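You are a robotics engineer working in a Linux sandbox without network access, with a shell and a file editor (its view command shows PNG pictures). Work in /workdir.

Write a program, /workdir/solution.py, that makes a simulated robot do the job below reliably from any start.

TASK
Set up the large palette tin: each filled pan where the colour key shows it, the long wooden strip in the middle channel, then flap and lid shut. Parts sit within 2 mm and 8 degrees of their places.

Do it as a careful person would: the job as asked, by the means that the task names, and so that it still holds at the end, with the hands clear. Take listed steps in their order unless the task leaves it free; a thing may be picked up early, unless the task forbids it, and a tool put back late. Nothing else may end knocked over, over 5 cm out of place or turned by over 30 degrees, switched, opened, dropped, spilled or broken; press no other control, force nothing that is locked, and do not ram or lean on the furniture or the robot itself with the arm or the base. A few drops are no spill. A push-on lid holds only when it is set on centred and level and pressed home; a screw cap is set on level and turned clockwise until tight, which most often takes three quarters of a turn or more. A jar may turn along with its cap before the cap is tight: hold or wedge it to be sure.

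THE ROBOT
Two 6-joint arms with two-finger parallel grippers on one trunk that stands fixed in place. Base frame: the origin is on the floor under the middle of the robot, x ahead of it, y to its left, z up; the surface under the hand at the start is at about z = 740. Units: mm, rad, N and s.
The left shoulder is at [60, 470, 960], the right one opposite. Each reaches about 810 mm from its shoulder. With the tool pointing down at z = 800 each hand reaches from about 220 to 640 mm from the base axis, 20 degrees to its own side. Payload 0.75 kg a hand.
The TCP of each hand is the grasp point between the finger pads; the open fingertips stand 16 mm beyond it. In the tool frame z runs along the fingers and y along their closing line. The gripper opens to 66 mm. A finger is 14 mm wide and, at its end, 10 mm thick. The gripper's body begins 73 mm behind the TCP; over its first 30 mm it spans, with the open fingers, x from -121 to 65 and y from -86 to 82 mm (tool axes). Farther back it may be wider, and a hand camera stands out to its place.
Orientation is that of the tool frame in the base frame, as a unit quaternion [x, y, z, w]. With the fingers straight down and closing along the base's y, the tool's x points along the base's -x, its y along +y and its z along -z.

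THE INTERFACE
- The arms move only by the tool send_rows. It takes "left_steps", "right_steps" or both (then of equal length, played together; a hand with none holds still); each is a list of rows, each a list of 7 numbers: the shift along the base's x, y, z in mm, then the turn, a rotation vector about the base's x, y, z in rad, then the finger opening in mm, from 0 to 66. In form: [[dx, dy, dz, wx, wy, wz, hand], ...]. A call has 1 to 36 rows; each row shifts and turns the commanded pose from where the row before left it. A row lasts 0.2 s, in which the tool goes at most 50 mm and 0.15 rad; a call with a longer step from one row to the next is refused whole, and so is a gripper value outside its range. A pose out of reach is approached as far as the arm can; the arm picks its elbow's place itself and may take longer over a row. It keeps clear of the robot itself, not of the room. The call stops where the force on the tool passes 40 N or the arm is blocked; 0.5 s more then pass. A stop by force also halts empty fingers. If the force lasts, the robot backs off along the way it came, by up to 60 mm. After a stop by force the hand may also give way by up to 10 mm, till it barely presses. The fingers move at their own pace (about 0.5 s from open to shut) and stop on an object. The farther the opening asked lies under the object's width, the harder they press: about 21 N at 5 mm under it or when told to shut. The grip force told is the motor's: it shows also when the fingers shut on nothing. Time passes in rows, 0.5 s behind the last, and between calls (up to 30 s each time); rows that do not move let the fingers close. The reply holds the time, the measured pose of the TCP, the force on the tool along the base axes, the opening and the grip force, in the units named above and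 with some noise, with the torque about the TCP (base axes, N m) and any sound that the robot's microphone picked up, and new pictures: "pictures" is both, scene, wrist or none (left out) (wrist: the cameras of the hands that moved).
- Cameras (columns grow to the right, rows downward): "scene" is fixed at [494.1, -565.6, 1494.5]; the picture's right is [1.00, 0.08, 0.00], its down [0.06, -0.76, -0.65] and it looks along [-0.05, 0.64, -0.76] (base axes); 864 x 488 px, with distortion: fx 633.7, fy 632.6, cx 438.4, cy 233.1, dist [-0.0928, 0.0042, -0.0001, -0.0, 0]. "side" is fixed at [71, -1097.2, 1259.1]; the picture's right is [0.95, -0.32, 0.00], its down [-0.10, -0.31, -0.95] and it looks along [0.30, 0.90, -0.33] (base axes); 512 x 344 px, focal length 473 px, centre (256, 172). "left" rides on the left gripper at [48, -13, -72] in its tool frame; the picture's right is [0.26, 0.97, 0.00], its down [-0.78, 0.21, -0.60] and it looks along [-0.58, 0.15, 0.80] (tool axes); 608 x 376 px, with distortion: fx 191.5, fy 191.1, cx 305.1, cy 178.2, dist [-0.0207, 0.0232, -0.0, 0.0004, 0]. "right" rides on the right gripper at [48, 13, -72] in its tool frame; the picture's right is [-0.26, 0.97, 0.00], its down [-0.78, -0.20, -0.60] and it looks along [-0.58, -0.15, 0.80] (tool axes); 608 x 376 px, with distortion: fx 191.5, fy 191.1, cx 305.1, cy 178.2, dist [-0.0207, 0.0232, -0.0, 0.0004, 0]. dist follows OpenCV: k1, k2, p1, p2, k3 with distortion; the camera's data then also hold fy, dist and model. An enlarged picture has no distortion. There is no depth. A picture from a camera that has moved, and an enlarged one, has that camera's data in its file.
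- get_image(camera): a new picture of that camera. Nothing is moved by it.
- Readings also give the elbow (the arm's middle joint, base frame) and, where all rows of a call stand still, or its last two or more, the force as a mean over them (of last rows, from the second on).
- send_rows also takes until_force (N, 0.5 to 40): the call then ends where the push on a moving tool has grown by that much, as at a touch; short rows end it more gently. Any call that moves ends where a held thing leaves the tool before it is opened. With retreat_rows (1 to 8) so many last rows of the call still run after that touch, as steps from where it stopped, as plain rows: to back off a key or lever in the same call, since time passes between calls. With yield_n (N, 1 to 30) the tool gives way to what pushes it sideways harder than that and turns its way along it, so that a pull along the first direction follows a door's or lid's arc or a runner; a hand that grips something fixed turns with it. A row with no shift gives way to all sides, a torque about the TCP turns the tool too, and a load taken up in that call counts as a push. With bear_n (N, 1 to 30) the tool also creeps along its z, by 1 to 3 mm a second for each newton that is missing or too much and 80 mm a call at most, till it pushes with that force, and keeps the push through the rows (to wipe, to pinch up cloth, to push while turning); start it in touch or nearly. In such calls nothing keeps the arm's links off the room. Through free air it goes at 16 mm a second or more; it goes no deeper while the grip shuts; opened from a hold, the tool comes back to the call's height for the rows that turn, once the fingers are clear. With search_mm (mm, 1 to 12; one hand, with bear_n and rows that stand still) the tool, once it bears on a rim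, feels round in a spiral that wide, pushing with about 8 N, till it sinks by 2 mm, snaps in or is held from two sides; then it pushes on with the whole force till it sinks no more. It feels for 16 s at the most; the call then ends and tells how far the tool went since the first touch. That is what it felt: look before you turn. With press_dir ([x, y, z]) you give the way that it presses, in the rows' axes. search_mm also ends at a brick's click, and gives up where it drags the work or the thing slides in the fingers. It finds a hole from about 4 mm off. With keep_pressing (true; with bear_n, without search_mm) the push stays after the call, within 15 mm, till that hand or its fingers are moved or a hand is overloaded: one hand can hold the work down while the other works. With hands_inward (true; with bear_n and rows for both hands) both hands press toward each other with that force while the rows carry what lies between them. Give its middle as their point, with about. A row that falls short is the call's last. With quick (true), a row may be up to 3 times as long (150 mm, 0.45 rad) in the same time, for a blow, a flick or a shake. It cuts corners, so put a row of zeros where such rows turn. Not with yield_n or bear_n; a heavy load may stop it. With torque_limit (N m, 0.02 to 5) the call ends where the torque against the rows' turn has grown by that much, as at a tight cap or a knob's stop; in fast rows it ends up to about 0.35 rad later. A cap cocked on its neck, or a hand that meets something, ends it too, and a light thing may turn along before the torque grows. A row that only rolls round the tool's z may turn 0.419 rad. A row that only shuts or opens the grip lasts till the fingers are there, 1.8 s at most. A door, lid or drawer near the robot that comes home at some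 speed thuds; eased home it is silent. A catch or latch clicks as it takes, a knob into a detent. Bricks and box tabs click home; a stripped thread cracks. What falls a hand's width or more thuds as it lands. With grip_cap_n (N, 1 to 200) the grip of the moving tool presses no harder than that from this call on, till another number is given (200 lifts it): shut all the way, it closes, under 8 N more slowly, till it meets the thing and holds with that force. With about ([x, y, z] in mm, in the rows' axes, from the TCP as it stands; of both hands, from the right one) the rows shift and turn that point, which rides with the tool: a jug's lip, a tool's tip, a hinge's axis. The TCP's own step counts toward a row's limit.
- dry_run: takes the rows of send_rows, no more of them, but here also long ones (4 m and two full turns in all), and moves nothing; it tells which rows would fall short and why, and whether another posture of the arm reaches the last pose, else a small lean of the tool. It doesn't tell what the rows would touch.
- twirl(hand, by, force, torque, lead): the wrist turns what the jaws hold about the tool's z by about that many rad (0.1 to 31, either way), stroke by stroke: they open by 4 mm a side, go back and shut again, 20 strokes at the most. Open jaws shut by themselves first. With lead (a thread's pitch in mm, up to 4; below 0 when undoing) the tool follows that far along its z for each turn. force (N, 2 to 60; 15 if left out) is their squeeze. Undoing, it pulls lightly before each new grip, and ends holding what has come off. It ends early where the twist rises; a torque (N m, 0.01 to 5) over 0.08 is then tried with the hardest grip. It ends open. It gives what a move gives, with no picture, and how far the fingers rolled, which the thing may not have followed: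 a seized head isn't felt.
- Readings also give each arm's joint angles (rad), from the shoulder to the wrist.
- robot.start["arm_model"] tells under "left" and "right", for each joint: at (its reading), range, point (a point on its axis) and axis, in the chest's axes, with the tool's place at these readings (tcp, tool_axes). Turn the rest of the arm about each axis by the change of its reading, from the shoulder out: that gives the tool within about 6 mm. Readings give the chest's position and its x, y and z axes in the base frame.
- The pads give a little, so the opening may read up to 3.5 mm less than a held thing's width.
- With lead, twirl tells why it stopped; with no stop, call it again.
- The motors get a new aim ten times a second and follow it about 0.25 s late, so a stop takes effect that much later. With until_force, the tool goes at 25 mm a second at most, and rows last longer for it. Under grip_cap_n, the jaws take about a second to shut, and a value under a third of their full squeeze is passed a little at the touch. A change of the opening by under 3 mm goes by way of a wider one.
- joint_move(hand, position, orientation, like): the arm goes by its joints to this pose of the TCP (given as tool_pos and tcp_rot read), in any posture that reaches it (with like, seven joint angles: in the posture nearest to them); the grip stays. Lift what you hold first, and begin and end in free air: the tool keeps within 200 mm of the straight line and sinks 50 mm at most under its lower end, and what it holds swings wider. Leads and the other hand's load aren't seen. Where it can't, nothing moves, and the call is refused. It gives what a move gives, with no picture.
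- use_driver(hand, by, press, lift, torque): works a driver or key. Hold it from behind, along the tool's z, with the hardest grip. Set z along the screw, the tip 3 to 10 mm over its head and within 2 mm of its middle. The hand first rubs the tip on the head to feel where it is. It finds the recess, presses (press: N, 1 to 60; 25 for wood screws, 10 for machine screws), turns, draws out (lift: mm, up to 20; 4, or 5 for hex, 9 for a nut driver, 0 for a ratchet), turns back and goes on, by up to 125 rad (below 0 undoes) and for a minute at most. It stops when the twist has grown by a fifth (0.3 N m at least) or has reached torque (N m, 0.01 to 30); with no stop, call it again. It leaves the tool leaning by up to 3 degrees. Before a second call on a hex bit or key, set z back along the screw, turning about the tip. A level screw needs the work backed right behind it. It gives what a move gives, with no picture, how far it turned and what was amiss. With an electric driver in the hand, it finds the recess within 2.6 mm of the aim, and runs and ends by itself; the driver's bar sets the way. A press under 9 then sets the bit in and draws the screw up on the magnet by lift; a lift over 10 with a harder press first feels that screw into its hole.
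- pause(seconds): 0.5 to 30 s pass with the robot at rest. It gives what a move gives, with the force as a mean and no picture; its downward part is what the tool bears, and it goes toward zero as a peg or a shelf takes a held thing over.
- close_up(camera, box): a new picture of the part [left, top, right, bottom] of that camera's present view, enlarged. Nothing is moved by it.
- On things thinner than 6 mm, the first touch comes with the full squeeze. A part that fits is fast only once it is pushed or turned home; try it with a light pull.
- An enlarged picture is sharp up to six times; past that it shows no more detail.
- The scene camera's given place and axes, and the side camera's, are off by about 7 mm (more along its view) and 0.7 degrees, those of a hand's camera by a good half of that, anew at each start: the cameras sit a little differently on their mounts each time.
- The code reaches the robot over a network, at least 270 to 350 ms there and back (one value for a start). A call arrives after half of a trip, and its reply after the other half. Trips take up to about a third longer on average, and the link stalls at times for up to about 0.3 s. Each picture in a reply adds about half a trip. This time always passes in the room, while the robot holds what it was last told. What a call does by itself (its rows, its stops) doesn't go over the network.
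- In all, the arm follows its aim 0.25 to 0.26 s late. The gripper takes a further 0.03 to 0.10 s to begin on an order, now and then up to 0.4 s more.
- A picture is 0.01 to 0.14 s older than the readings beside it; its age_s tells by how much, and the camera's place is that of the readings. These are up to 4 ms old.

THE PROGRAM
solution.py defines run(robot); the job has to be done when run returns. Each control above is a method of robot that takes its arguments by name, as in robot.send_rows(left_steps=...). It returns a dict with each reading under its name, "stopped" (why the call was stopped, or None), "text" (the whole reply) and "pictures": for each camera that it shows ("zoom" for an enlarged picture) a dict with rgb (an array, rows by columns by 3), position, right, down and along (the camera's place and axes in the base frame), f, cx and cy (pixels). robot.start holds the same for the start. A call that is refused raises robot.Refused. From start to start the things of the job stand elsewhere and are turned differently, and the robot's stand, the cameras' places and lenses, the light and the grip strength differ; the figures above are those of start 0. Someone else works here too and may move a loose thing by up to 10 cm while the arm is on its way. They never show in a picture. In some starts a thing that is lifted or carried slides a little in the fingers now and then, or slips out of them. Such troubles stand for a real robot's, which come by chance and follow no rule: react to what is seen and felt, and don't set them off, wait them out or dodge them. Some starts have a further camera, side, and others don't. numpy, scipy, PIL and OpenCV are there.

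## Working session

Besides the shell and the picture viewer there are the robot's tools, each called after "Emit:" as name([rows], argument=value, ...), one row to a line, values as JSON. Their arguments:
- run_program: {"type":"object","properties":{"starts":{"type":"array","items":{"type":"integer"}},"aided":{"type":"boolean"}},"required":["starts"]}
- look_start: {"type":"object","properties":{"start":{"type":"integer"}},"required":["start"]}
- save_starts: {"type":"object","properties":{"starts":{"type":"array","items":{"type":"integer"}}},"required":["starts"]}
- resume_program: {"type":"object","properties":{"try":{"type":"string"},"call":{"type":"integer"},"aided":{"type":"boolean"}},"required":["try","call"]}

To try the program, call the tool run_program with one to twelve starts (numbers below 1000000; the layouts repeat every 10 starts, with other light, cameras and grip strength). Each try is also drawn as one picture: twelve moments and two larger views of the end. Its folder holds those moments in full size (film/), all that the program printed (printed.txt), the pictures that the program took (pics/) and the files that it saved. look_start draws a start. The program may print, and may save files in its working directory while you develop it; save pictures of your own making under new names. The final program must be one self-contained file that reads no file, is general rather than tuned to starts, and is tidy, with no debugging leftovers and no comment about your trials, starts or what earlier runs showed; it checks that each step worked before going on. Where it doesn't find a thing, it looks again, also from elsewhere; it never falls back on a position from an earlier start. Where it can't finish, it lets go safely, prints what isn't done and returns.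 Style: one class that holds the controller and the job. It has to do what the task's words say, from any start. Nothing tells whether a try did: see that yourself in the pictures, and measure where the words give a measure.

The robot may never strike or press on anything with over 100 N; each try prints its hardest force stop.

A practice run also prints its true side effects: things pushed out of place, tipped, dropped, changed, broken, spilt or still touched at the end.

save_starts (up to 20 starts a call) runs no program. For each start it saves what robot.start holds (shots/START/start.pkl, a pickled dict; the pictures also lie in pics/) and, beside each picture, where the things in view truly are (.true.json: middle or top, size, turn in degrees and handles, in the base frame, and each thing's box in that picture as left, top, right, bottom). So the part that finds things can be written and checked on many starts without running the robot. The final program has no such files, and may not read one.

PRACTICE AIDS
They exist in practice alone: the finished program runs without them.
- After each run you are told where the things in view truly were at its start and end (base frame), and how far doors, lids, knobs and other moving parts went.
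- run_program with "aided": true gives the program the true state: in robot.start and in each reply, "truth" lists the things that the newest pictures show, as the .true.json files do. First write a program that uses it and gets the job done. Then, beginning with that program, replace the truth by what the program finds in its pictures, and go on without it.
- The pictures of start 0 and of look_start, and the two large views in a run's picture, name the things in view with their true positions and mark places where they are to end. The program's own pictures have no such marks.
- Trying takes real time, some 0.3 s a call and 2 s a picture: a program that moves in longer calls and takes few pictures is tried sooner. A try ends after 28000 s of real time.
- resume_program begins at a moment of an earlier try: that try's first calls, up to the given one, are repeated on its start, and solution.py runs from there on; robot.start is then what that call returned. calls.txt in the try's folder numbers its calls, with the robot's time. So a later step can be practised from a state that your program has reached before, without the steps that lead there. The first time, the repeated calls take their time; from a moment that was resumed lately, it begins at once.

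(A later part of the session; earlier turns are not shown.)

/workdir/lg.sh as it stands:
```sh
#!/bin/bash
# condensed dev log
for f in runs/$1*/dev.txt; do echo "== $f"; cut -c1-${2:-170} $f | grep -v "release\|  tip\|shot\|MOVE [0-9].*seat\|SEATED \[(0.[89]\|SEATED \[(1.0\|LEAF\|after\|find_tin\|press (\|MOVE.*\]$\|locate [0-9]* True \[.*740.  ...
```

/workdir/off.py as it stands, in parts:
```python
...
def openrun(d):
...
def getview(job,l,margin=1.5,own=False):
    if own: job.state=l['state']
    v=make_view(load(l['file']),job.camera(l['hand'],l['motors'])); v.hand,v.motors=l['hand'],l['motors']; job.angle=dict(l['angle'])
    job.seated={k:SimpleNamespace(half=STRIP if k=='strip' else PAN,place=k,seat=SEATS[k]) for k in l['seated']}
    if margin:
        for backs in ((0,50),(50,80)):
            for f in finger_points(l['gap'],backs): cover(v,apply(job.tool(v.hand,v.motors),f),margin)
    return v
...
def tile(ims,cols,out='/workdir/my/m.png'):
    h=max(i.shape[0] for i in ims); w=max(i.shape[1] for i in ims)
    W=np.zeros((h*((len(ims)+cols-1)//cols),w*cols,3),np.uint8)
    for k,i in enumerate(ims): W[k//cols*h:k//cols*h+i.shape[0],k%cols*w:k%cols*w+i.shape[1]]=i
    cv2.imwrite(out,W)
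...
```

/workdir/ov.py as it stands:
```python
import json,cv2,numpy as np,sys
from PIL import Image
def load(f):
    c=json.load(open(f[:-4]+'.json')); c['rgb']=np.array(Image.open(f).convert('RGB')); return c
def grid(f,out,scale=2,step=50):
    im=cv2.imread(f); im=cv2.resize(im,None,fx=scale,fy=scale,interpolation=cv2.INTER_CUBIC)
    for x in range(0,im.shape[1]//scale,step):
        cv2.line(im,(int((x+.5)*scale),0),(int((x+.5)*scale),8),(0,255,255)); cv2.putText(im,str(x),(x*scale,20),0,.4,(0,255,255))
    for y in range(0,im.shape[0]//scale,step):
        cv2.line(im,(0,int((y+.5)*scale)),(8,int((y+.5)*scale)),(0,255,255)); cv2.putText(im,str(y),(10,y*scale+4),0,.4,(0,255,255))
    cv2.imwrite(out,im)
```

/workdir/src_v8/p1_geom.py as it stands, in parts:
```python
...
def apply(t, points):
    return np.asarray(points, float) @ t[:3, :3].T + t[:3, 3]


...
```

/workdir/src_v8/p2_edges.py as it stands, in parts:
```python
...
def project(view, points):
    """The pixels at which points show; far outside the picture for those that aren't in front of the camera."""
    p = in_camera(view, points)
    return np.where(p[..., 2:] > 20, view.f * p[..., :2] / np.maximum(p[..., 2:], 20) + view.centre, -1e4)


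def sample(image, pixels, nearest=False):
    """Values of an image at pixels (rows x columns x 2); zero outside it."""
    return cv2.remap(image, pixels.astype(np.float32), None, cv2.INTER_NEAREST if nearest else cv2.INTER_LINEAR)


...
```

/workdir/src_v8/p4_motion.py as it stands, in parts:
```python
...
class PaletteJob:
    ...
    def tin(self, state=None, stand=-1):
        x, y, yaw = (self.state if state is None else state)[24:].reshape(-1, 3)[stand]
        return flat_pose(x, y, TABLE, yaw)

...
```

Emit:
run_program(starts=[120,123,124,125,127,128])

```text
start 120: the program ran to its end; ended at 1580 s after 649 calls; force stops 0; side effects: none; picture: runs/035_start120/film.png
truly, at the start (base frame, mm): large palette tin middle [434.0, -51.0, 748.0], turned -89.0 degrees; filled pan middle [250.0, 48.0, 745.0], turned 48.0 degrees; filled pan middle [331.0, -127.0, 745.0], turned 157.0 degrees; filled pan middle [441.0, 114.0, 745.0], turned -149.0 degrees; filled pan middle [284.0, -80.0, 745.0], turned 42.0 degrees; filled pan middle [522.0, -162.0, 745.0], turned -85.0 degrees; filled pan middle [285.0, -205.0, 745.0], turned 85.0 degrees; filled pan middle [269.0, 125.0, 745.0], turned -70.0 degrees; filled pan middle [323.0, 78.0, 745.0], turned -160.0 degrees; filled pan middle [460.0, -169.0, 745.0], turned -65.0 degrees; filled pan middle [433.0, -227.0, 745.0], turned 94.0 degrees; filled pan middle [580.0, -189.0, 745.0], turned 66.0 degrees; filled pan middle [380.0, -179.0, 745.0], turned -61.0 degrees; filled pan middle [563.0, 106.0, 745.0], turned 106.0 degrees; long wooden strip middle [444.0, 67.0, 745.0], turned 3.0 degrees; large tin flap middle [337.0, -54.0, 757.0], turned to 180.0 degrees (shut 0.0, open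 180.0)
truly, at the end (base frame, mm): large palette tin middle [436.0, -56.0, 748.0], turned -89.0 degrees; filled pan middle [460.0, 9.0, 748.0], turned -89.0 degrees; filled pan middle [460.0, -12.0, 748.0], turned -89.0 degrees; filled pan middle [460.0, -34.0, 748.0], turned -89.0 degrees; filled pan middle [461.0, -55.0, 748.0], turned -89.0 degrees; filled pan middle [460.0, -77.0, 748.0], turned 91.0 degrees; filled pan middle [461.0, -99.0, 748.0], turned 91.0 degrees; filled pan middle [410.0, 9.0, 748.0], turned 91.0 degrees; filled pan middle [410.0, -13.0, 748.0], turned 91.0 degrees; filled pan middle [410.0, -34.0, 748.0], turned 91.0 degrees; filled pan middle [410.0, -56.0, 748.0], turned 91.0 degrees; filled pan middle [410.0, -78.0, 748.0], turned 91.0 degrees; filled pan middle [411.0, -99.0, 748.0], turned -89.0 degrees; filled pan middle [411.0, -121.0, 748.0], turned -89.0 degrees; long wooden strip middle [436.0, -55.0, 748.0], turned -90.0 degrees; thumb nut middle [295.0, -353.0, 746.0], turned -90.0 degrees
truly, parts that move: large tin flap turns from 0 (shut) to 180 (open) degrees: 180 at the start, -0 to 180 on the way, -0 at the end; large tin lid turns from 0 (shut) to 180 (open) degrees: 180 at the start, -0 to 180 on the way, -0 at the end

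start 123: the program ran to its end; ended at 1486 s after 612 calls; force stops 0; side effects: none; picture: runs/035_start123/film.png
truly, at the start (base frame, mm): large palette tin middle [450.0, -108.0, 748.0], turned -89.0 degrees; filled pan middle [351.0, 53.0, 745.0], turned 96.0 degrees; filled pan middle [476.0, 58.0, 745.0], turned 82.0 degrees; filled pan middle [331.0, -7.0, 745.0], turned -47.0 degrees; filled pan middle [460.0, -285.0, 745.0], turned -161.0 degrees; filled pan middle [561.0, -204.0, 745.0], turned -75.0 degrees; filled pan middle [423.0, -232.0, 745.0], turned 166.0 degrees; filled pan middle [605.0, 63.0, 745.0], turned -35.0 degrees; filled pan middle [304.0, 97.0, 745.0], turned -169.0 degrees; filled pan middle [418.0, 68.0, 745.0], turned 142.0 degrees; filled pan middle [512.0, -284.0, 745.0], turned 140.0 degrees; filled pan middle [351.0, -193.0, 745.0], turned -81.0 degrees; filled pan middle [626.0, -284.0, 745.0], turned 171.0 degrees; filled pan middle [565.0, -261.0, 745.0], turned 163.0 degrees; filled pan middle [542.0, 73.0, 745.0], turned -148.0 degrees; long wooden strip middle [555.0, 6.0, 745.0], turned -1.0 degrees
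truly, at the end (base frame, mm): large palette tin middle [452.0, -109.0, 748.0], turned -89.0 degrees; filled pan middle [476.0, -43.0, 748.0], turned 92.0 degrees; filled pan middle [477.0, -65.0, 748.0], turned 91.0 degrees; filled pan middle [477.0, -87.0, 748.0], turned -88.0 degrees; filled pan middle [478.0, -108.0, 748.0], turned 91.0 degrees; filled pan middle [478.0, -130.0, 748.0], turned 91.0 degrees; filled pan middle [478.0, -152.0, 748.0], turned 91.0 degrees; filled pan middle [478.0, -173.0, 748.0], turned 91.0 degrees; filled pan middle [426.0, -44.0, 748.0], turned 91.0 degrees; filled pan middle [426.0, -66.0, 748.0], turned 92.0 degrees; filled pan middle [427.0, -88.0, 748.0], turned 93.0 degrees; filled pan middle [427.0, -109.0, 748.0], turned -89.0 degrees; filled pan middle [428.0, -131.0, 748.0], turned -89.0 degrees; filled pan middle [428.0, -152.0, 748.0], turned 91.0 degrees; filled pan middle [428.0, -174.0, 748.0], turned 91.0 degrees; long wooden strip middle [453.0, -109.0, 748.0], turned -89.0 degrees

start 124: the program ran to its end; ended at 1533 s after 612 calls; force stops 0; side effects: none; picture: runs/035_start124/film.png
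truly, at the start (base frame, mm): large palette tin middle [420.0, -55.0, 748.0], turned -90.0 degrees; filled pan middle [270.0, 103.0, 745.0], turned 103.0 degrees; filled pan middle [385.0, -179.0, 745.0], turned -88.0 degrees; filled pan middle [430.0, 148.0, 745.0], turned 91.0 degrees; filled pan middle [269.0, -198.0, 745.0], turned -144.0 degrees; filled pan middle [514.0, -182.0, 745.0], turned -64.0 degrees; filled pan middle [447.0, -216.0, 745.0], turned 159.0 degrees; filled pan middle [287.0, -37.0, 745.0], turned -121.0 degrees; filled pan middle [488.0, 142.0, 745.0], turned 94.0 degrees; filled pan middle [587.0, -153.0, 745.0], turned -54.0 degrees; filled pan middle [573.0, -238.0, 745.0], turned -27.0 degrees; filled pan middle [333.0, -135.0, 745.0], turned 144.0 degrees; filled pan middle [306.0, -246.0, 745.0], turned 72.0 degrees; filled pan middle [243.0, -279.0, 745.0], turned 98.0 degrees; filled pan middle [602.0, -16.0, 745.0], turned -67.0 degrees; long wooden strip middle [516.0, 63.0, 745.0], turned 0.0 degrees
truly, at the end (base frame, mm): large palette tin middle [424.0, -60.0, 748.0], turned -90.0 degrees; filled pan middle [448.0, 5.0, 748.0], turned -90.0 degrees; filled pan middle [448.0, -16.0, 748.0], turned 90.0 degrees; filled pan middle [449.0, -38.0, 748.0], turned 90.0 degrees; filled pan middle [449.0, -59.0, 748.0], turned 90.0 degrees; filled pan middle [449.0, -81.0, 748.0], turned 90.0 degrees; filled pan middle [449.0, -103.0, 748.0], turned 90.0 degrees; filled pan middle [449.0, -124.0, 748.0], turned -90.0 degrees; filled pan middle [398.0, 5.0, 748.0], turned 90.0 degrees; filled pan middle [398.0, -17.0, 748.0], turned -90.0 degrees; filled pan middle [398.0, -38.0, 748.0], turned -90.0 degrees; filled pan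 middle [398.0, -60.0, 748.0], turned 90.0 degrees; filled pan middle [398.0, -81.0, 748.0], turned -90.0 degrees; filled pan middle [398.0, -103.0, 748.0], turned 90.0 degrees; filled pan middle [399.0, -125.0, 748.0], turned -90.0 degrees; long wooden strip middle [423.0, -59.0, 748.0], turned -90.0 degrees

start 125: the program ran to its end; ended at 1555 s after 643 calls; force stops 0; side effects: none; picture: runs/035_start125/film.png
truly, at the start (base frame, mm): large palette tin middle [439.0, -4.0, 748.0], turned -95.0 degrees; filled pan middle [269.0, 122.0, 745.0], turned -175.0 degrees; filled pan middle [318.0, -127.0, 745.0], turned 146.0 degrees; filled pan middle [578.0, 174.0, 745.0], turned 156.0 degrees; filled pan middle [291.0, -12.0, 745.0], turned -171.0 degrees; filled pan middle [500.0, -137.0, 745.0], turned -106.0 degrees; filled pan middle [393.0, -182.0, 745.0], turned -23.0 degrees; filled pan middle [413.0, 176.0, 745.0], turned -67.0 degrees; filled pan middle [332.0, 196.0, 745.0], turned -144.0 degrees; filled pan middle [327.0, 113.0, 745.0], turned 64.0 degrees; filled pan middle [498.0, -187.0, 745.0], turned 23.0 degrees; filled pan middle [425.0, -128.0, 745.0], turned -108.0 degrees; filled pan middle [449.0, -187.0, 745.0], turned 44.0 degrees; filled pan middle [584.0, -154.0, 745.0], turned -88.0 degrees; filled pan middle [464.0, 177.0, 745.0], turned -29.0 degrees; long wooden strip middle [491.0, 119.0, 745.0], turned -4.0 degrees
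truly, at the end (base frame, mm): large palette tin middle [443.0, -7.0, 748.0], turned -95.0 degrees; filled pan middle [473.0, 56.0, 748.0], turned -95.0 degrees; filled pan middle [471.0, 34.0, 748.0], turned 85.0 degrees; filled pan middle [469.0, 12.0, 748.0], turned -95.0 degrees; filled pan middle [467.0, -9.0, 748.0], turned -95.0 degrees; filled pan middle [466.0, -31.0, 748.0], turned -95.0 degrees; filled pan middle [464.0, -52.0, 748.0], turned 85.0 degrees; filled pan middle [463.0, -74.0, 748.0], turned -95.0 degrees; filled pan middle [423.0, 60.0, 748.0], turned -95.0 degrees; filled pan middle [422.0, 38.0, 748.0], turned 85.0 degrees; filled pan middle [420.0, 16.0, 748.0], turned 85.0 degrees; filled pan middle [417.0, -5.0, 748.0], turned -95.0 degrees; filled pan middle [416.0, -26.0, 748.0], turned 85.0 degrees; filled pan middle [414.0, -48.0, 748.0], turned -95.0 degrees; filled pan middle [412.0, -70.0, 748.0], turned -95.0 degrees; long wooden strip middle [442.0, -7.0, 748.0], turned -95.0 degrees

start 127: the program ran to its end; ended at 1301 s after 543 calls; force stops 0; side effects: none; picture: runs/035_start127/film.png
truly, at the start (base frame, mm): large palette tin middle [420.0, -5.0, 748.0], turned -90.0 degrees; filled pan middle [263.0, 197.0, 745.0], turned -87.0 degrees; filled pan middle [573.0, -119.0, 745.0], turned 104.0 degrees; filled pan middle [332.0, 52.0, 745.0], turned -166.0 degrees; filled pan middle [292.0, -96.0, 745.0], turned -1.0 degrees; filled pan middle [405.0, -134.0, 745.0], turned -91.0 degrees; filled pan middle [386.0, 145.0, 745.0], turned 122.0 degrees; filled pan middle [261.0, 38.0, 745.0], turned 101.0 degrees; filled pan middle [313.0, 102.0, 745.0], turned 21.0 degrees; filled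 pan middle [554.0, 179.0, 745.0], turned 135.0 degrees; filled pan middle [494.0, -173.0, 745.0], turned -51.0 degrees; filled pan middle [288.0, -184.0, 745.0], turned -6.0 degrees; filled pan middle [514.0, -120.0, 745.0], turned -102.0 degrees; filled pan middle [339.0, -163.0, 745.0], turned 159.0 degrees; filled pan middle [281.0, 155.0, 745.0], turned 83.0 degrees; long wooden strip middle [493.0, 128.0, 745.0], turned 7.0 degrees
truly, at the end (base frame, mm): large palette tin middle [425.0, 3.0, 748.0], turned -87.0 degrees; filled pan middle [447.0, 69.0, 748.0], turned 93.0 degrees; filled pan middle [447.0, 47.0, 748.0], turned 93.0 degrees; filled pan middle [449.0, 4.0, 748.0], turned 93.0 degrees; filled pan middle [451.0, -18.0, 748.0], turned 93.0 degrees; filled pan middle [452.0, -39.0, 748.0], turned 93.0 degrees; filled pan middle [453.0, -61.0, 748.0], turned -87.0 degrees; filled pan middle [396.0, 66.0, 748.0], turned 93.0 degrees; filled pan middle [398.0, 44.0, 748.0], turned 93.0 degrees; filled pan middle [398.0, 23.0, 748.0], turned -87.0 degrees; filled pan middle [400.0, 1.0, 748.0], turned 93.0 degrees; filled pan middle [401.0, -21.0, 748.0], turned -87.0 degrees; filled pan middle [402.0, -42.0, 748.0], turned 93.0 degrees; filled pan middle [404.0, -63.0, 748.0], turned 93.0 degrees; long wooden strip middle [425.0, 2.0, 748.0], turned -87.0 degrees; thumb nut middle [295.0, -359.0, 746.0], turned -90.0 degrees

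start 128: the program ran to its end; ended at 1657 s after 650 calls; force stops 0; side effects: none; picture: runs/035_start128/film.png
truly, at the start (base frame, mm): large palette tin middle [427.0, -39.0, 748.0], turned -177.0 degrees; filled pan middle [374.0, 121.0, 745.0], turned 163.0 degrees; filled pan middle [296.0, -251.0, 745.0], turned 2.0 degrees; filled pan middle [583.0, 13.0, 745.0], turned 82.0 degrees; filled pan middle [256.0, -191.0, 745.0], turned -131.0 degrees; filled pan middle [446.0, -208.0, 745.0], turned -77.0 degrees; filled pan middle [599.0, -68.0, 745.0], turned -96.0 degrees; filled pan middle [359.0, 60.0, 745.0], turned 49.0 degrees; filled pan middle [289.0, -38.0, 745.0], turned 91.0 degrees; filled pan middle [535.0, -154.0, 745.0], turned -124.0 degrees; filled pan middle [586.0, -169.0, 745.0], turned -66.0 degrees; filled pan middle [365.0, -228.0, 745.0], turned 36.0 degrees; filled pan middle [309.0, -134.0, 745.0], turned -123.0 degrees; filled pan middle [249.0, -129.0, 745.0], turned 170.0 degrees; filled pan middle [322.0, 125.0, 745.0], turned 58.0 degrees; long wooden strip middle [500.0, 89.0, 745.0], turned -23.0 degrees
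truly, at the end (base frame, mm): large palette tin middle [425.0, -39.0, 748.0], turned -177.0 degrees; filled pan middle [490.0, -61.0, 748.0], turned 3.0 degrees; filled pan middle [469.0, -62.0, 748.0], turned -177.0 degrees; filled pan middle [447.0, -63.0, 748.0], turned -177.0 degrees; filled pan middle [426.0, -64.0, 748.0], turned -177.0 degrees; filled pan middle [404.0, -65.0, 748.0], turned 3.0 degrees; filled pan middle [382.0, -67.0, 748.0], turned 3.0 degrees; filled pan middle [487.0, -11.0, 748.0], turned 3.0 degrees; filled pan middle [466.0, -12.0, 748.0], turned 3.0 degrees; filled pan middle [444.0, -13.0, 748.0], turned 3.0 degrees; filled pan middle [423.0, -15.0, 748.0], turned -177.0 degrees; filled pan middle [401.0, -16.0, 748.0], turned 3.0 degrees; filled pan middle [380.0, -17.0, 748.0], turned 3.0 degrees; filled pan middle [358.0, -18.0, 748.0], turned 3.0 degrees; long wooden strip middle [424.0, -39.0, 748.0], turned 3.0 degrees; thumb nut middle [295.0, -353.0, 746.0], turned -90.0 degrees
```

```bash
cd /workdir && ./lg.sh 035 150; cat runs/035*/printed.txt
```

```text
== runs/035_start120/dev.txt
[8s #4]   NEW STAND [410.6 -51.5   0.3] 0
[121s #50] SURVEY 13 [2, 4, 1, 5, 9, 12, 0, 11, 3, 6, 'strip', 7, 10] foot 622.0 dt [5, 3, 3, 2, 12, 9, 2, 8, 2, 4, False, 9, 12]
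[147s #60]   hold [2.8 0.3 1.1] [ 0.4 -1.9  0. ]
[362s #158]   hold [ 2.8  0.  -0.4] [-0.5 -5.3 -0.4]
[374s #164]   hold [-2.5  0.   0.5] [0.7 4.8 0.2]
[391s #172]   NEW STAND [428.5 -46.8   1.9] [-0.3  3. ]
[474s #208]   hold [ 0.4 -0.6  0.8] [-3.7 -5.8 -0.8]
[506s #221]   refit None [(0.98, 322)]
[506s #221]   pick failed 30.8
[514s #225]   locate 11 False False [(0.0, 0)]
[567s #244] SURVEY 6 [3, 11, 6, 'strip', 7, 10] foot 622.0 dt [2, 6, 6, False, 9, 13]
[708s #304]   hold [ 0.7  0.  -0.6] [ 0.7 -6.2 -0.3]
[722s #311]   hold [-0.8  0.   0.7] [0.9 5.4 0.3]
[764s #326]   hold [ 0.4  1.2 -0.5] [ 7.7 -1.9 -0.5]
[832s #354]   hold [ 0.1  3.4 -1. ] [13.7 -0.2  0.1]
[852s #364]   hold [ 0.2  1.  -0.8] [ 6.1 -1.6 -1. ]
[869s #371]   locate 6 True SEATED [(0.63, 207)]
[886s #376]   reach_down failed 7.7
[893s #379]   see_leaf flap 0 (0.96, 274)
[934s #394]   NEW STAND [428.9 -49.7   3.8] [ 0.8 -2.8]
[934s #394]   see_leaf flap 85 (0.96, 275)
[987s #418] SURVEY 4 [8, 10, 13, 'strip'] foot 622.0 dt [2, 8, 9, False]
[1076s #451]   locate 10 True [263.  54. 740.] [(1.0, 328)]
[1167s #479]   see_leaf flap 0 (0.96, 272)
[1189s #490]   hold [-0.7  2.   0.4] [12.2  3.   0.6]
[1308s #545] MOVE strip [437.2  68.5 740. ] left w 15.0 lean -14 x 37 gap 27.0 c 1.6 seat
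[1432s #593]   locate 6 True SEATED [(0.71, 234)]
[1432s #593] ALL_SIT True
[1471s #607]   see_leaf flap 85 (0.96, 273)
[1481s #611]   NEW STAND [429.  -45.9   2.1] [-0.4  2.4]
  ~ call 613 ['heard: thud']
[1502s #618]   NEW STAND [429.3 -54.1   2.3] [ 0.3 -8.3]
[1502s #618]   see_leaf flap 180 (0.97, 288)
[1536s #631]   see_leaf lid 94 (1.0, 118)
  ~ call 638 ['heard: click']
The tin is filled and shut.
[1579s #649] DONE
== runs/035_start123/dev.txt
[7s #4]   NEW STAND [ 430.9 -106.5   -0.5] 0
[126s #50] SURVEY 14 [8, 12, 1, 2, 5, 7, 10, 6, 4, 13, 'strip', 9, 0, 11] foot 682.0 dt [4, 15, 4, 5, 4, 2, 12, 4, 2, 6, False, 10, 3, 13]
[630s #276]   pick failed 41.8
[714s #309]   refit [2.  1.7 0.4] [(0.73, 120)]
[767s #328]   refit [ 0.3 -0.6  0.1] [(0.79, 124)]
[794s #342]   hold [ 3.4 -0.6 -2.4] [-0.3 -4.8  0.8]
[813s #352]   locate 6 True SEATED [(0.7, 228)]
[960s #404]   reach_down failed 7.6
[967s #407]   see_leaf flap 0 (0.96, 274)
[1004s #420]   NEW STAND [ 447.8 -109.4    3.3] [ 0.2 -2.9]
[1004s #420]   see_leaf flap 85 (0.96, 284)
[1057s #444] SURVEY 2 [3, 'strip'] foot 682.0 dt [4, False]
[1131s #470]   see_leaf flap 0 (0.96, 272)
[1175s #491] MOVE strip [545.6   8.7 740. ] left w 15.0 lean -20 x 45 gap 27.0 c 4.8 seat
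[1187s #494]   refit [ 6.  -0.  -0.1] [(0.72, 116)]
[1199s #499]   travel failed [444.9 -51.5 788.1]
[1199s #499]   PUT ASIDE True
[1207s #501]   hold [ 0.3 -0.7  2.5] [-0.7 -0.1  0.3]
[1228s #510]   locate strip True [358.5  39.4 740. ] [(0.85, 391)]
[1228s #510] MOVE strip [358.5  39.4 740. ] right w 15.0 lean -7 x 29 gap 27.0 c 1.2 seat
[1243s #513]   refit [ 1.6 -0.3 -0. ] [(0.74, 94)]
[1351s #560]   locate 6 True SEATED [(0.69, 226)]
[1351s #560] ALL_SIT True
[1387s #572]   see_leaf flap 84 (0.97, 277)
  ~ call 577 ['heard: thud']
[1411s #582]   see_leaf flap 180 (0.96, 275)
[1442s #594]   see_leaf lid 96 (1.0, 121)
  ~ call 601 ['heard: click']
The tin is filled and shut.
[1486s #612] DONE
== runs/035_start124/dev.txt
[8s #4]   NEW STAND [413.8 -54.1  -0.3] 0
[129s #50] SURVEY 13 [9, 0, 12, 11, 10, 4, 8, 1, 2, 7, 'strip', 5, 6] foot 642.0 dt [8, 1, 8, 8, 10, 2, 4, 2, 4, 6, False, 1, 3]
[660s #281] DRAG 1 [ 592.8 -146.5  740. ] ('right', 1, 0.4) c 0.6 [-11.5 -27.7   0. ]
[731s #313] DRAG 6 [605.7  -6.7 740. ] ('right', 2, 0.68) c 2.7 [  0. -90.   0.]
[737s #315]   refit [ 3.4 -0.9 -0.2] [(0.91, 150)]
[803s #345]   locate 6 True SEATED [(0.63, 208)]
[844s #358]   NEW STAND [426.3 -49.4  -0.8] [0.  0.3]
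[844s #358]   see_leaf flap 85 (0.97, 277)
[903s #383] SURVEY 3 [13, 3, 'strip'] foot 638.0 dt [3, 3, False]
[920s #386]   refit None [(0.63, 208)]
[920s #386]   pick failed 30.7
[1003s #411]   pick failed 42.1
[1029s #417]   pick failed 42.1
[1155s #462] SURVEY 3 [13, 3, 'strip'] foot 638.0 dt [6, 5, False]
[1183s #471]   see_leaf flap 0 (0.96, 275)
[1204s #480]   NEW STAND [426.6 -46.5  -1.6] [1.  1.4]
[1281s #517] MOVE strip [517.9  69.4 740. ] left w 15.0 lean -14 x 37 gap 27.0 c 1.7 seat
[1293s #520]   refit [ 1.5 -0.7 -0.1] [(0.73, 129)]
[1379s #555]   locate 6 True SEATED [(0.73, 238)]
[1379s #555] ALL_SIT True
[1423s #569]   NEW STAND [425.5 -49.2   0.3] [-1.1 -2.5]
[1423s #569]   see_leaf flap 85 (0.96, 274)
  ~ call 574 ['heard: thud']
[1447s #579]   NEW STAND [425.  -54.4   0.3] [-0.1 -5.8]
[1447s #579]   see_leaf flap 180 (0.97, 284)
[1482s #592]   see_leaf lid 94 (1.0, 120)
  ~ call 600 ['heard: click']
The tin is filled and shut.
[1532s #612] DONE
== runs/035_start125/dev.txt
[7s #4]   NEW STAND [430.3   7.6  -5.9] 0
[124s #50] SURVEY 14 [2, 5, 6, 9, 12, 3, 13, 4, 8, 11, 1, 7, 'strip', 0] foot 626.0 dt [9, 5, 4, 5, 4, 8, 6, 4, 1, 3, 13, 7, False, 10]
[228s #96]   pick failed 31.0
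[368s #156]   hold [0.2 1.  1.1] [ 5.  -7.7  1.2]
[502s #216]   locate 1 True [-0.4  2.4  2.8] [17.7  0.4  1.1] [(1.0, 328)]
[502s #216] DRAG 1 [409.   46.  745.1] ('left', 0, 0) c 0.0 [ 0.3 -9.3  0. ]
[522s #223]   NEW STAND [433.9  -7.7  -4.9] [ 3.2 -6.4]
[529s #227]   two_views 2 6 (0.78, 411)
[535s #229]   refit None [(0.99, 326)]
[535s #229]   pick failed 41.5
[543s #233]   locate 7 False False [(0.0, 0)]
[594s #252] SURVEY 8 [9, 8, 6, 7, 13, 'strip', 0, 10] foot 622.0 dt [5, 3, 5, 7, 7, False, 10, 19]
[841s #358]   refit [ 2.3  1.5 -0.3] [(0.73, 120)]
[885s #380]   locate 6 True SEATED [(0.69, 226)]
[1033s #437]   NEW STAND [435.1 -10.   -2.7] [ 0.3 -2.9]
[1033s #437]   see_leaf flap 85 (0.97, 278)
[1090s #462] SURVEY 2 [10, 'strip'] foot 626.0 dt [10, False]
[1163s #488]   see_leaf flap 0 (0.96, 275)
[1222s #513] MOVE strip [480.7 120.8 740. ] left w 15.0 lean -7 x 40 gap 27.0 c 1.4 seat
[1235s #516]   refit [ 3.5  0.4 -0.1] [(0.72, 113)]
[1309s #547]   locate strip True [-1.8  2.8  5. ] [ 2.4 17.2  0.4] [(0.63, 236)]
[1309s #547] DRAG strip [433.1  -8.4 747.3] ('right', 1, 0.25) c 0.2 [ 6.  -9.4  0. ]
[1397s #582]   locate 6 True SEATED [(0.59, 195)]
[1410s #586] ALL_SIT True
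[1445s #599]   NEW STAND [436.1  -7.7  -4. ] [0.9 2.8]
[1445s #599]   see_leaf flap 85 (0.96, 274)
  ~ call 604 ['heard: thud']
[1470s #609]   see_leaf flap 180 (0.96, 280)
[1476s #612]   NEW STAND [436.3  -2.9  -3.5] [1.  4.7]
[1499s #621]   see_leaf lid 90 (1.0, 118)
  ~ call 629 ['heard: click']
The tin is filled and shut.
[1554s #643] DONE
== runs/035_start127/dev.txt
[8s #4]   NEW STAND [426.   -1.1   0.7] 0
[120s #50] SURVEY 14 [4, 2, 1, 5, 'strip', 12, 11, 6, 8, 7, 0, 3, 10, 13] foot 618.0 dt [5, 10, 13, 1, False, 12, 8, 8, 4, 9, 7, 8, 14, 4]
[332s #145]   hold [0.4 0.7 0.6] [ 2.4 -4.1  0.4]
[447s #195]   hold [ 0.1 -0.7  0.9] [-2.6 -7.7 -1.3]
[557s #244]   hold [-0.5  1.1  1.3] [ 4.9 -7.1  1.3]
[583s #256]   locate 3 True [-0.6  1.7  2.9] [14.2 -0.6  5.3] [(0.99, 324)]
[583s #256] DRAG 3 [394.6  -7.7 745.2] ('right', 1, 0.12) c 0.1 [ 1.4 -8.6  0. ]
[619s #268]   refit [-0.3  1.9 -0.1] [(0.74, 122)]
[656s #287]   locate 6 True SEATED [(0.66, 216)]
[712s #311]   locate 12 True [-0.4 -4.6  2.7] [-19.6   0.3  -0. ] [(1.0, 327)]
[712s #311] DRAG 12 [444.3 -57.6 745. ] ('right', 0, 0.12) c 0.1 [ 0.8 11.7  0. ]
[742s #320]   NEW STAND [423.7  -4.9   0.4] [3.7 4.9]
[770s #332]   hold [0.1 0.5 0.5] [ 2.8 -4.4  0.7]
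[780s #337]   hold [-0.1 -0.4 -0.5] [-2.1  4.6 -0.8]
[886s #379]   NEW STAND [424.8  -9.1   1.9] [-0.1 -4.1]
[886s #379]   see_leaf flap 85 (0.96, 274)
[943s #404] SURVEY 2 ['strip', 9] foot 618.0 dt [False, 15]
[1013s #429]   see_leaf flap 0 (0.96, 273)
[1062s #450] MOVE strip [494.3 121.4 740. ] left w 15.0 lean -7 x 29 gap 27.0 c 1.2 seat
[1135s #481]   locate 6 True SEATED [(0.61, 200)]
[1135s #481] ALL_SIT True
[1178s #495]   see_leaf flap 84 (0.97, 276)
  ~ call 500 ['heard: thud']
[1202s #505]   NEW STAND [425.8  -1.8   1.5] [-0.3  7.3]
[1202s #505]   see_leaf flap 180 (0.97, 287)
[1241s #520]   see_leaf lid 91 (1.0, 123)
  ~ call 527 ['heard: click']
The tin is filled and shut.
[1300s #543] DONE
== runs/035_start128/dev.txt
[8s #4]   NEW STAND [418.3 -37.6 -88. ] 0
[131s #50] SURVEY 14 [9, 2, 0, 4, 6, 12, 8, 10, 5, 3, 1, 7, 'strip', 11] foot 634.0 dt [9, 11, 8, 6, 4, 10, 8, 9, 8, 7, 6, 11, False, 10]
[213s #85]   hold [ 0.   0.2 -2. ] [ 0.1  1.  -0.4]
[281s #116]   locate 6 True [-5.  62.1  4.6] [17.2  5.8  2.2] [(0.69, 227)]
[281s #116] DRAG 6 [425.   -8.2 746.9] ('left', 1, 0.25) c 0.2 [-23.9  -3.7   0. ]
[303s #123]   NEW STAND [416.8 -39.3 -83.8] [-12.3  -1.3]
[308s #125]   locate 6 True SEATED [(0.58, 159)]
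[342s #136]   hold [0.  0.8 1.1] [ 2.9 -6.   1. ]
[373s #149]   pick failed 30.9
[474s #190]   hold [-0.3  0.5  1. ] [ 2.2 -5.8  0.9]
[527s #212]   hold [ 1.2 -0.2  0.8] [-1.9 -4.4  0.5]
[635s #259]   hold [-0.4  0.6  0.9] [ 2.8 -5.3  0.9]
[790s #314]   hold [ 0.1  1.2 -2.3] [ 1.  -0.  -0.3]
[1058s #417]   NEW STAND [419.1 -39.3 -85.7] [2.9 0.4]
[1058s #417]   see_leaf flap 82 (0.97, 280)
[1117s #441] SURVEY 2 [13, 'strip'] foot 634.0 dt [3, False]
[1174s #456]   travel failed [304.3 -29.7 833. ]
[1247s #479]   locate strip True [ 276.5 -104.4  740. ] [(0.97, 452)]
[1272s #488]   see_leaf flap 0 (1.0, 187)
[1334s #514] MOVE strip [ 276.5 -104.4  740. ] right w 15.0 lean 0 x 30 gap 27.0 c 1.1 seat
[1395s #541]   hold [-0.5  2.  -0. ] [ 0.  -0.2 -0.9]
[1503s #588]   locate 6 True SEATED [(0.59, 194)]
[1503s #588] ALL_SIT True
[1542s #603]   NEW STAND [421.5 -37.9 -87.7] [2.2 0.8]
[1542s #603]   see_leaf flap 85 (0.96, 267)
  ~ call 609 ['heard: thud']
[1572s #614]   see_leaf flap 180 (1.0, 199)
  !! call 627 send_rows None time: 1606.3 | left_tool_pos: [308.6, 355.4, 992.9] | left_tcp_rot: [0.016, 1.0, 0.014, 0.016] | left_ft_force: [1.6, -1.
  !! call 628 send_rows None time: 1607.8 | left_tool_pos: [308.5, 355.4, 992.9] | left_tcp_rot: [0.016, 1.0, 0.014, 0.016] | left_ft_force: [2.4, -1.
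[1609s #629]   travel failed [392.1 -60.5 990.4]
[1609s #629]   travel failed [361.9 -62.  980.9]
[1609s #629]   travel failed [423.3 -59.1 995.6]
[1614s #631]   see_leaf lid 97 (0.84, 113)
  ~ call 636 ['heard: click']
The tin is filled and shut.
[1656s #650] DONE
```

View /workdir/runs/035_start120/film.png

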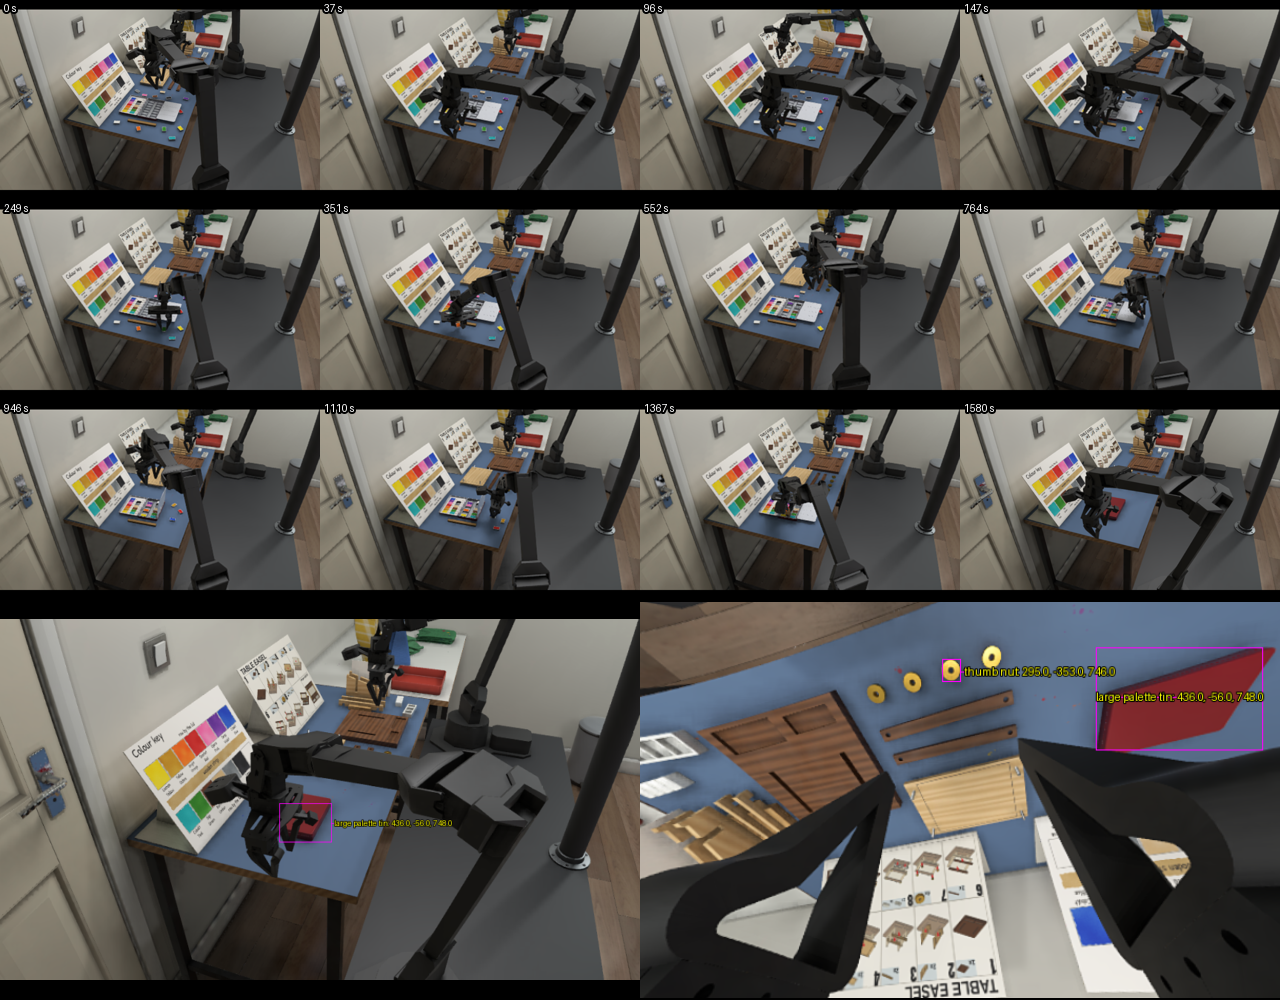

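```bash
cd /workdir && ls runs/035_start120/pics | wc -l && ls runs/035_start120/pics | tail -60 | tr '\n' ' '; cat t61.py; grep -n "ALL_SIT" runs/035*/dev.txt
```

```text
438
615_zoom.json 615_zoom.png 616_zoom.json 616_zoom.png 627_zoom.json 627_zoom.png 628_zoom.json 628_zoom.png 633_zoom.json 633_zoom.png 635_zoom.json 635_zoom.png 638_zoom.json 638_zoom.png 640_zoom.json 640_zoom.png 642_zoom.json 642_zoom.png 644_zoom.json 644_zoom.png 646_zoom.json 646_zoom.png 648_zoom.json 648_zoom.png 650_zoom.json 650_zoom.png 652_zoom.json 652_zoom.png 653_zoom.json 653_zoom.png 656_zoom.json 656_zoom.png 663_zoom.json 663_zoom.png 667_zoom.json 667_zoom.png 668_zoom.json 668_zoom.png 671_zoom.json 671_zoom.png 674_zoom.json 674_zoom.png 678_zoom.json 678_zoom.png 679_zoom.json 679_zoom.png 682_zoom.json 682_zoom.png 688_zoom.json 688_zoom.png 692_zoom.json 692_zoom.png 693_zoom.json 693_zoom.png 695_zoom.json 695_zoom.png 698_zoom.json 698_zoom.png 710_zoom.json 710_zoom.png from off import *
run=sys.argv[1]; ns=list(map(int,sys.argv[2:]))
job,L=openrun(run); ims=[]
for i,l in enumerate(L):
    if l['n'] in ns:
        v=getview(job,l,0,True); im=bgr(v); cv2.putText(im,str(l['n']),(5,20),0,.7,(0,255,255),2); ims.append(im)
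        if l['held']:
            tool=job.tool(l['hand'],l['motors']); h=l['held']['half']
            dots(im,v,placed(tool@l['held']['hold'],outline(*h,.5,10,3)),1,(0,255,0),16)
            if L[i+1]['held']: dots(im,v,placed(tool@L[i+1]['held']['hold'],outline(*h,.5,10,3)),1,(0,0,255),16)
tile(ims,2)
runs/035_start120/dev.txt:105:[1432s #593] ALL_SIT True
runs/035_start123/dev.txt:92:[1351s #560] ALL_SIT True
runs/035_start124/dev.txt:98:[1379s #555] ALL_SIT True
runs/035_start125/dev.txt:105:[1410s #586] ALL_SIT True
runs/035_start127/dev.txt:86:[1135s #481] ALL_SIT True
runs/035_start128/dev.txt:101:[1503s #588] ALL_SIT True
```

```bash
cd /workdir && cat off.py; sed -n 95,106p runs/035_start120/dev.txt
```

```text
# offline harness: rebuild views of a dev run
import pickle,glob,json,sys,os
src=''.join(open(f).read() for f in sorted(glob.glob('/workdir/src/p[1-9]_*.py')))
exec(src)
from ov import load
np.set_printoptions(precision=2,suppress=True,linewidth=170)
def openrun(d):
    d=d if '/' in d else glob.glob('/workdir/runs/'+d+'*')[0]
    R=pickle.load(open(d+'/log.pkl','rb')); F=sorted(glob.glob(d+'/pics/*zoom.png'),key=lambda f:int(os.path.basename(f).split('_')[0]))
    F=[f for f in F if json.load(open(f[:-3]+'json'))['position'][2]<1200]
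    job=PaletteJob.__new__(PaletteJob); job.shoulder=R['shoulder']; job.nominal_mount=R['mount']; job.state=R['state']; job.doubt=R['doubt']; job.key=R['key']
    job.loose=[]; job.seated={}; job.angle={n:0. for n in LEAVES}; job.held={h:None for h in HANDS}; job.sightings=[]; job.attempts=Counter(); job.card_foot=R['foot']
    job.ground=R['ground'].astype(float); job.bare=R['bare']; job.R=R
    for l,f in zip(R['log'],F): l['file']=f
    return job,R['log']
def getview(job,l,margin=1.5,own=False):
    if own: job.state=l['state']
    v=make_view(load(l['file']),job.camera(l['hand'],l['motors'])); v.hand,v.motors=l['hand'],l['motors']; job.angle=dict(l['angle'])
    job.seated={k:SimpleNamespace(half=STRIP if k=='strip' else PAN,place=k,seat=SEATS[k]) for k in l['seated']}
    if margin:
        for backs in ((0,50),(50,80)):
            for f in finger_points(l['gap'],backs): cover(v,apply(job.tool(v.hand,v.motors),f),margin)
    return v
def at_of(l,z=740):
    p=l['points']; c=p.mean(0); d=p[2]-p[0]
    return flat_pose(c[0],c[1],z,np.arctan2(d[1],d[0]))
def bgr(v,scale=1): return cv2.resize(v.rgb[...,::-1].astype(np.uint8),None,fx=scale,fy=scale,interpolation=cv2.INTER_CUBIC)
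def dots(im,v,P,scale=1,col=(0,255,0),r=12):
    P=P[:,0] if P.ndim==3 else P
    for u in project(v,P):
        if abs(u).max()<3000: cv2.circle(im,tuple(int(round(x)) for x in ((u+.5)*scale-.5)*16),r,col,-1,cv2.LINE_AA,4)
    return im
def tile(ims,cols,out='/workdir/my/m.png'):
    h=max(i.shape[0] for i in ims); w=max(i.shape[1] for i in ims)
    W=np.zeros((h*((len(ims)+cols-1)//cols),w*cols,3),np.uint8)
    for k,i in enumerate(ims): W[k//cols*h:k//cols*h+i.shape[0],k%cols*w:k%cols*w+i.shape[1]]=i
    cv2.imwrite(out,W)
def truth(k):
    T={}
    for f in glob.glob(f'/workdir/shots/{k%10}/pics/*.true.json'):
        for t in json.load(open(f))['things']: T[(t['name'],tuple(t['centre']))]=t
    return list(T.values())
def setseated(job,l):
    job.seated={k:SimpleNamespace(half=STRIP if k=='strip' else PAN,place=k,seat=SEATS[k]) for k in l['seated']}
def heldcover(job,v,l):
    if l['held']:
        th=SimpleNamespace(**l['held']); cover(v,corners(part_box(job.tool(v.hand,v.motors)@th.hold,th.half)),1.5)
def overlay(v,t,edges,scale=1,ch='pale',reach=3,im=None):
    E=placed(t,edges); us,px,nr,sl=match_edges(v,E,reach,ch); miss=np.linalg.norm(px-project(v,E[:,0]),axis=1)
    ok=(sl>0)&(miss<1.5); im=bgr(v,scale) if im is None else im
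    dots(im,v,E[us&ok],scale,(0,255,0),14); dots(im,v,E[us&~ok],scale,(0,0,255),14); return im
[1268s #525] MOVE 13 [245.  -56.7 740. ] right w 19.0 lean -7 x -1 gap 31.0 c 1.8 seat
[1296s #539]   release [-0.4  1.3 12.5] [0.1 0.  0. ]
[1308s #545]   locate 13 True SEATED [(1.0, 327)]
[1308s #545] MOVE strip [437.2  68.5 740. ] left w 15.0 lean -14 x 37 gap 27.0 c 1.6 seat
[1347s #558]   hold [0.  1.  0.1] [-0.  -0.2 -0.3]
[1375s #570]   release [-0.3  0.6  8.7] [ 0.  -0.5  0.5]
[1390s #576]   locate strip True SEATED [(1.0, 364)]
[1415s #585]   locate 9 True SEATED [(0.95, 312)]
[1424s #589]   locate 7 True SEATED [(0.98, 323)]
[1432s #593]   locate 6 True SEATED [(0.71, 234)]
[1432s #593] ALL_SIT True
[1432s #594]    shot []
```

```bash
cd /workdir && cat > t65.py <<'E'
from off import *
ims=[]
for d in sorted(glob.glob('runs/'+sys.argv[1]+'*')):
    job,L=openrun(d)
    C=[l for l in L if len(l['seated'])==15 and l['angle']['flap']==0 and abs(np.ptp(l['points'][:,0])-170)<1]
    l=C[0]; v=getview(job,l,0,True); t=job.tin()
    x,y=np.meshgrid(np.arange(90,-90,-.45),np.arange(160,-60,-.45))
    P=apply(t,np.dstack([y,x,0*x+11]))
    im=sample(v.rgb,project(v,P))[...,::-1].astype(np.uint8).copy(); cv2.putText(im,d[-3:],(5,20),0,.7,(0,255,255),2); ims.append(im)
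k=cv2.imread('start0/pics/000_side.png'); ims.append(cv2.resize(cv2.imread(d+'/film/'+sorted(os.listdir(d+'/film'))[0])[40:330,120:420],None,fx=1.33,fy=1.33)[:489,:400])
tile(ims,4)
E
python3 t65.py 035; ls runs/035_start120/film
```

```text
00_0s.png
01_37s.png
02_96s.png
03_147s.png
04_249s.png
05_351s.png
06_552s.png
07_764s.png
08_946s.png
09_1110s.png
10_1367s.png
11_1580s.png
```

View /workdir/my/m.png

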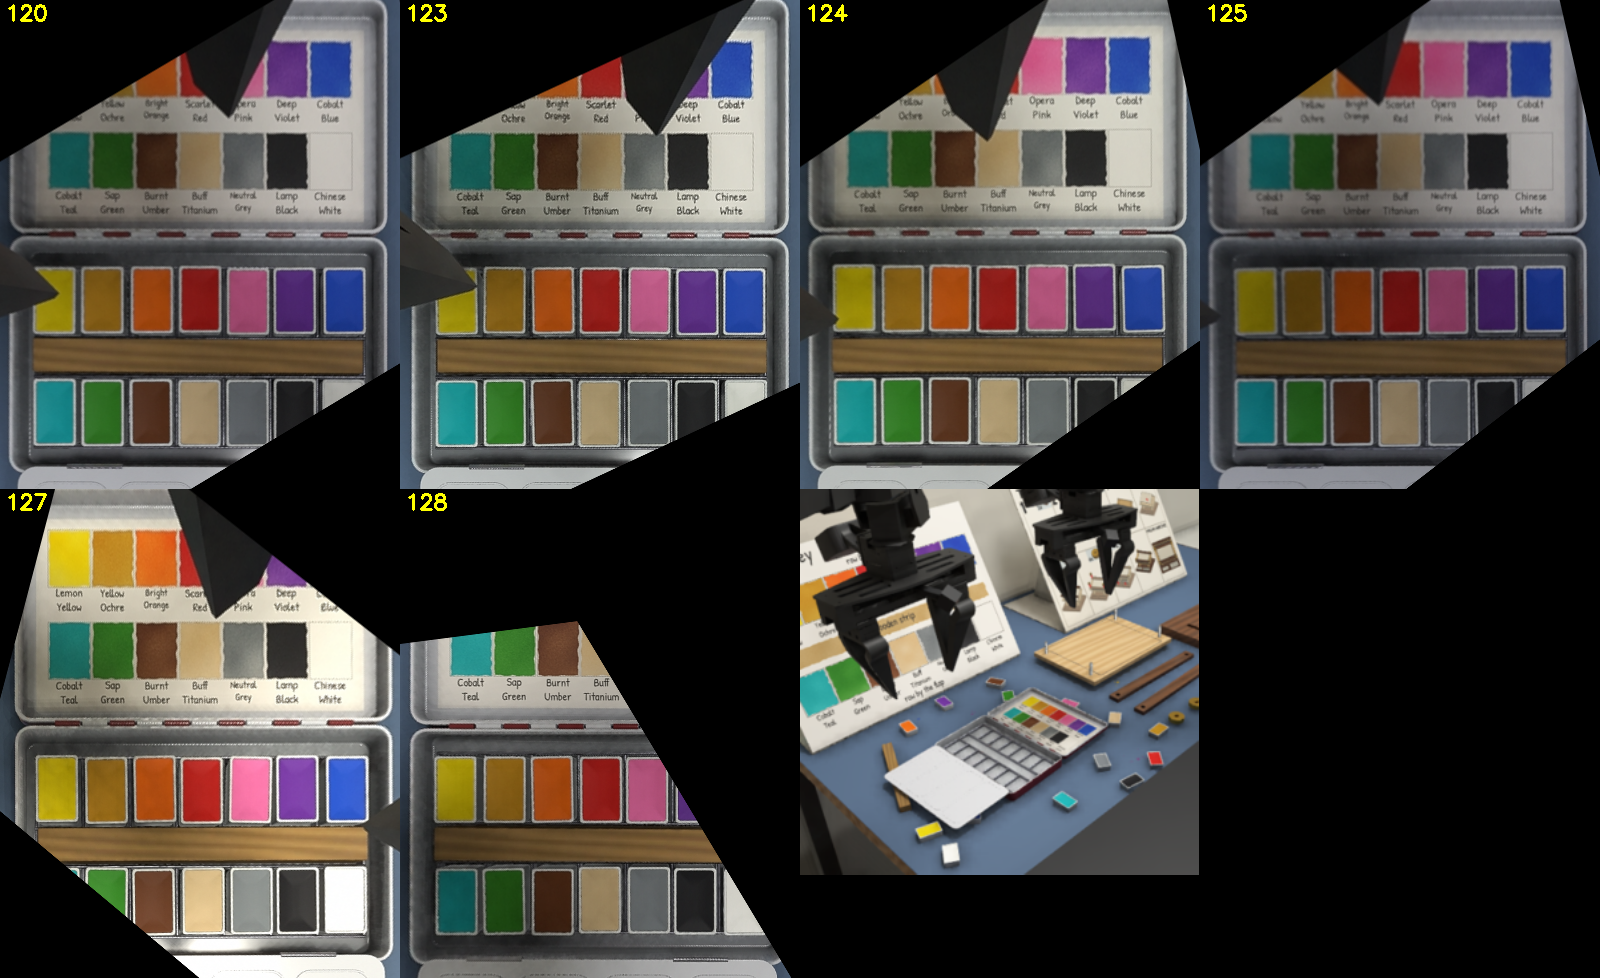

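```bash
cd /workdir && grep -n "#1[012][0-9]\]" runs/035_start128/dev.txt | cut -c1-200; grep -n -A3 -B6 "call 627" runs/035_start128/dev.txt | cut -c1-420; sed -n 660,700p runs/035_start128/calls.txt | cut -c1-150 | head -5; python3 t61.py 035_start128 114 116 123 125
```

```text
16:[262s #106]   hold [-0.1  0.   0.6] [0.7 3.2 0.7]
17:[266s #109]   hold [ 0.7  0.3 -0.6] [ 2.  -3.2 -0.4]
18:[270s #110]   release [ 0.8  1.  12.2] [ 2.1 -3.3 -0.4]
19:[281s #116]   locate 6 True [-5.  62.1  4.6] [17.2  5.8  2.2] [(0.69, 227)]
20:[281s #116] DRAG 6 [425.   -8.2 746.9] ('left', 1, 0.25) c 0.2 [-23.9  -3.7   0. ]
21:[281s #116]   press ('left', 1, 0.25) 4.0
22:[299s #120]   tip [-21.4 -22.5  15.9] [5.2, -5.6, -3.4]
23:[303s #123]   NEW STAND [416.8 -39.3 -83.8] [-12.3  -1.3]
24:[308s #125]   locate 6 True SEATED [(0.58, 159)]
25:[308s #125] MOVE 8 [ 297.2 -248.3  740. ] right w 19.0 lean -7 x -1 gap 31.0 c 0.2 seat
112-[1562s #610]    shot []
113-[1572s #614]   see_leaf flap 180 (1.0, 199)
114-[1572s #615]    shot []
115-[1597s #623] LEAF right c 3.0 {'side': -1, 'radius': 80, 'heading': 0, 'first': 0.1, 'last': 0.8, 'lean': 0.15, 'cost': 1.75, 'name': ('lid', True, -1, 80)} [-0.4 -0.6 -1.9] 2.9 F 4.1
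116-[1602s #624]    after 2.1 1.3
117-[1602s #625]    shot []
118:  !! call 627 send_rows None time: 1606.3 | left_tool_pos: [308.6, 355.4, 992.9] | left_tcp_rot: [0.016, 1.0, 0.014, 0.016] | left_ft_force: [1.6, -1.0, -0.1] | left_torque: [0.01, -0.03, 0.05] | left_finger_gap: 48.2 | left_finger_force: 0.1 | left_joint angles: [0.459, -0.264, 0.0, 2.079, -0.038, 1.311, 0.438] | left_elbow: [37.5, 483.1, 126
119-  !! call 628 send_rows None time: 1607.8 | left_tool_pos: [308.5, 355.4, 992.9] | left_tcp_rot: [0.016, 1.0, 0.014, 0.016] | left_ft_force: [2.4, -1.4, 0.0] | left_torque: [-0.01, -0.04, 0.04] | left_finger_gap: 48.2 | left_finger_force: 0.0 | left_joint angles: [0.459, -0.265, 0.0, 2.079, -0.038, 1.311, 0.438] | left_elbow: [37.5, 483.1, 126
120-[1609s #629]   travel failed [392.1 -60.5 990.4]
121-[1609s #629]   travel failed [361.9 -62.  980.9]
```

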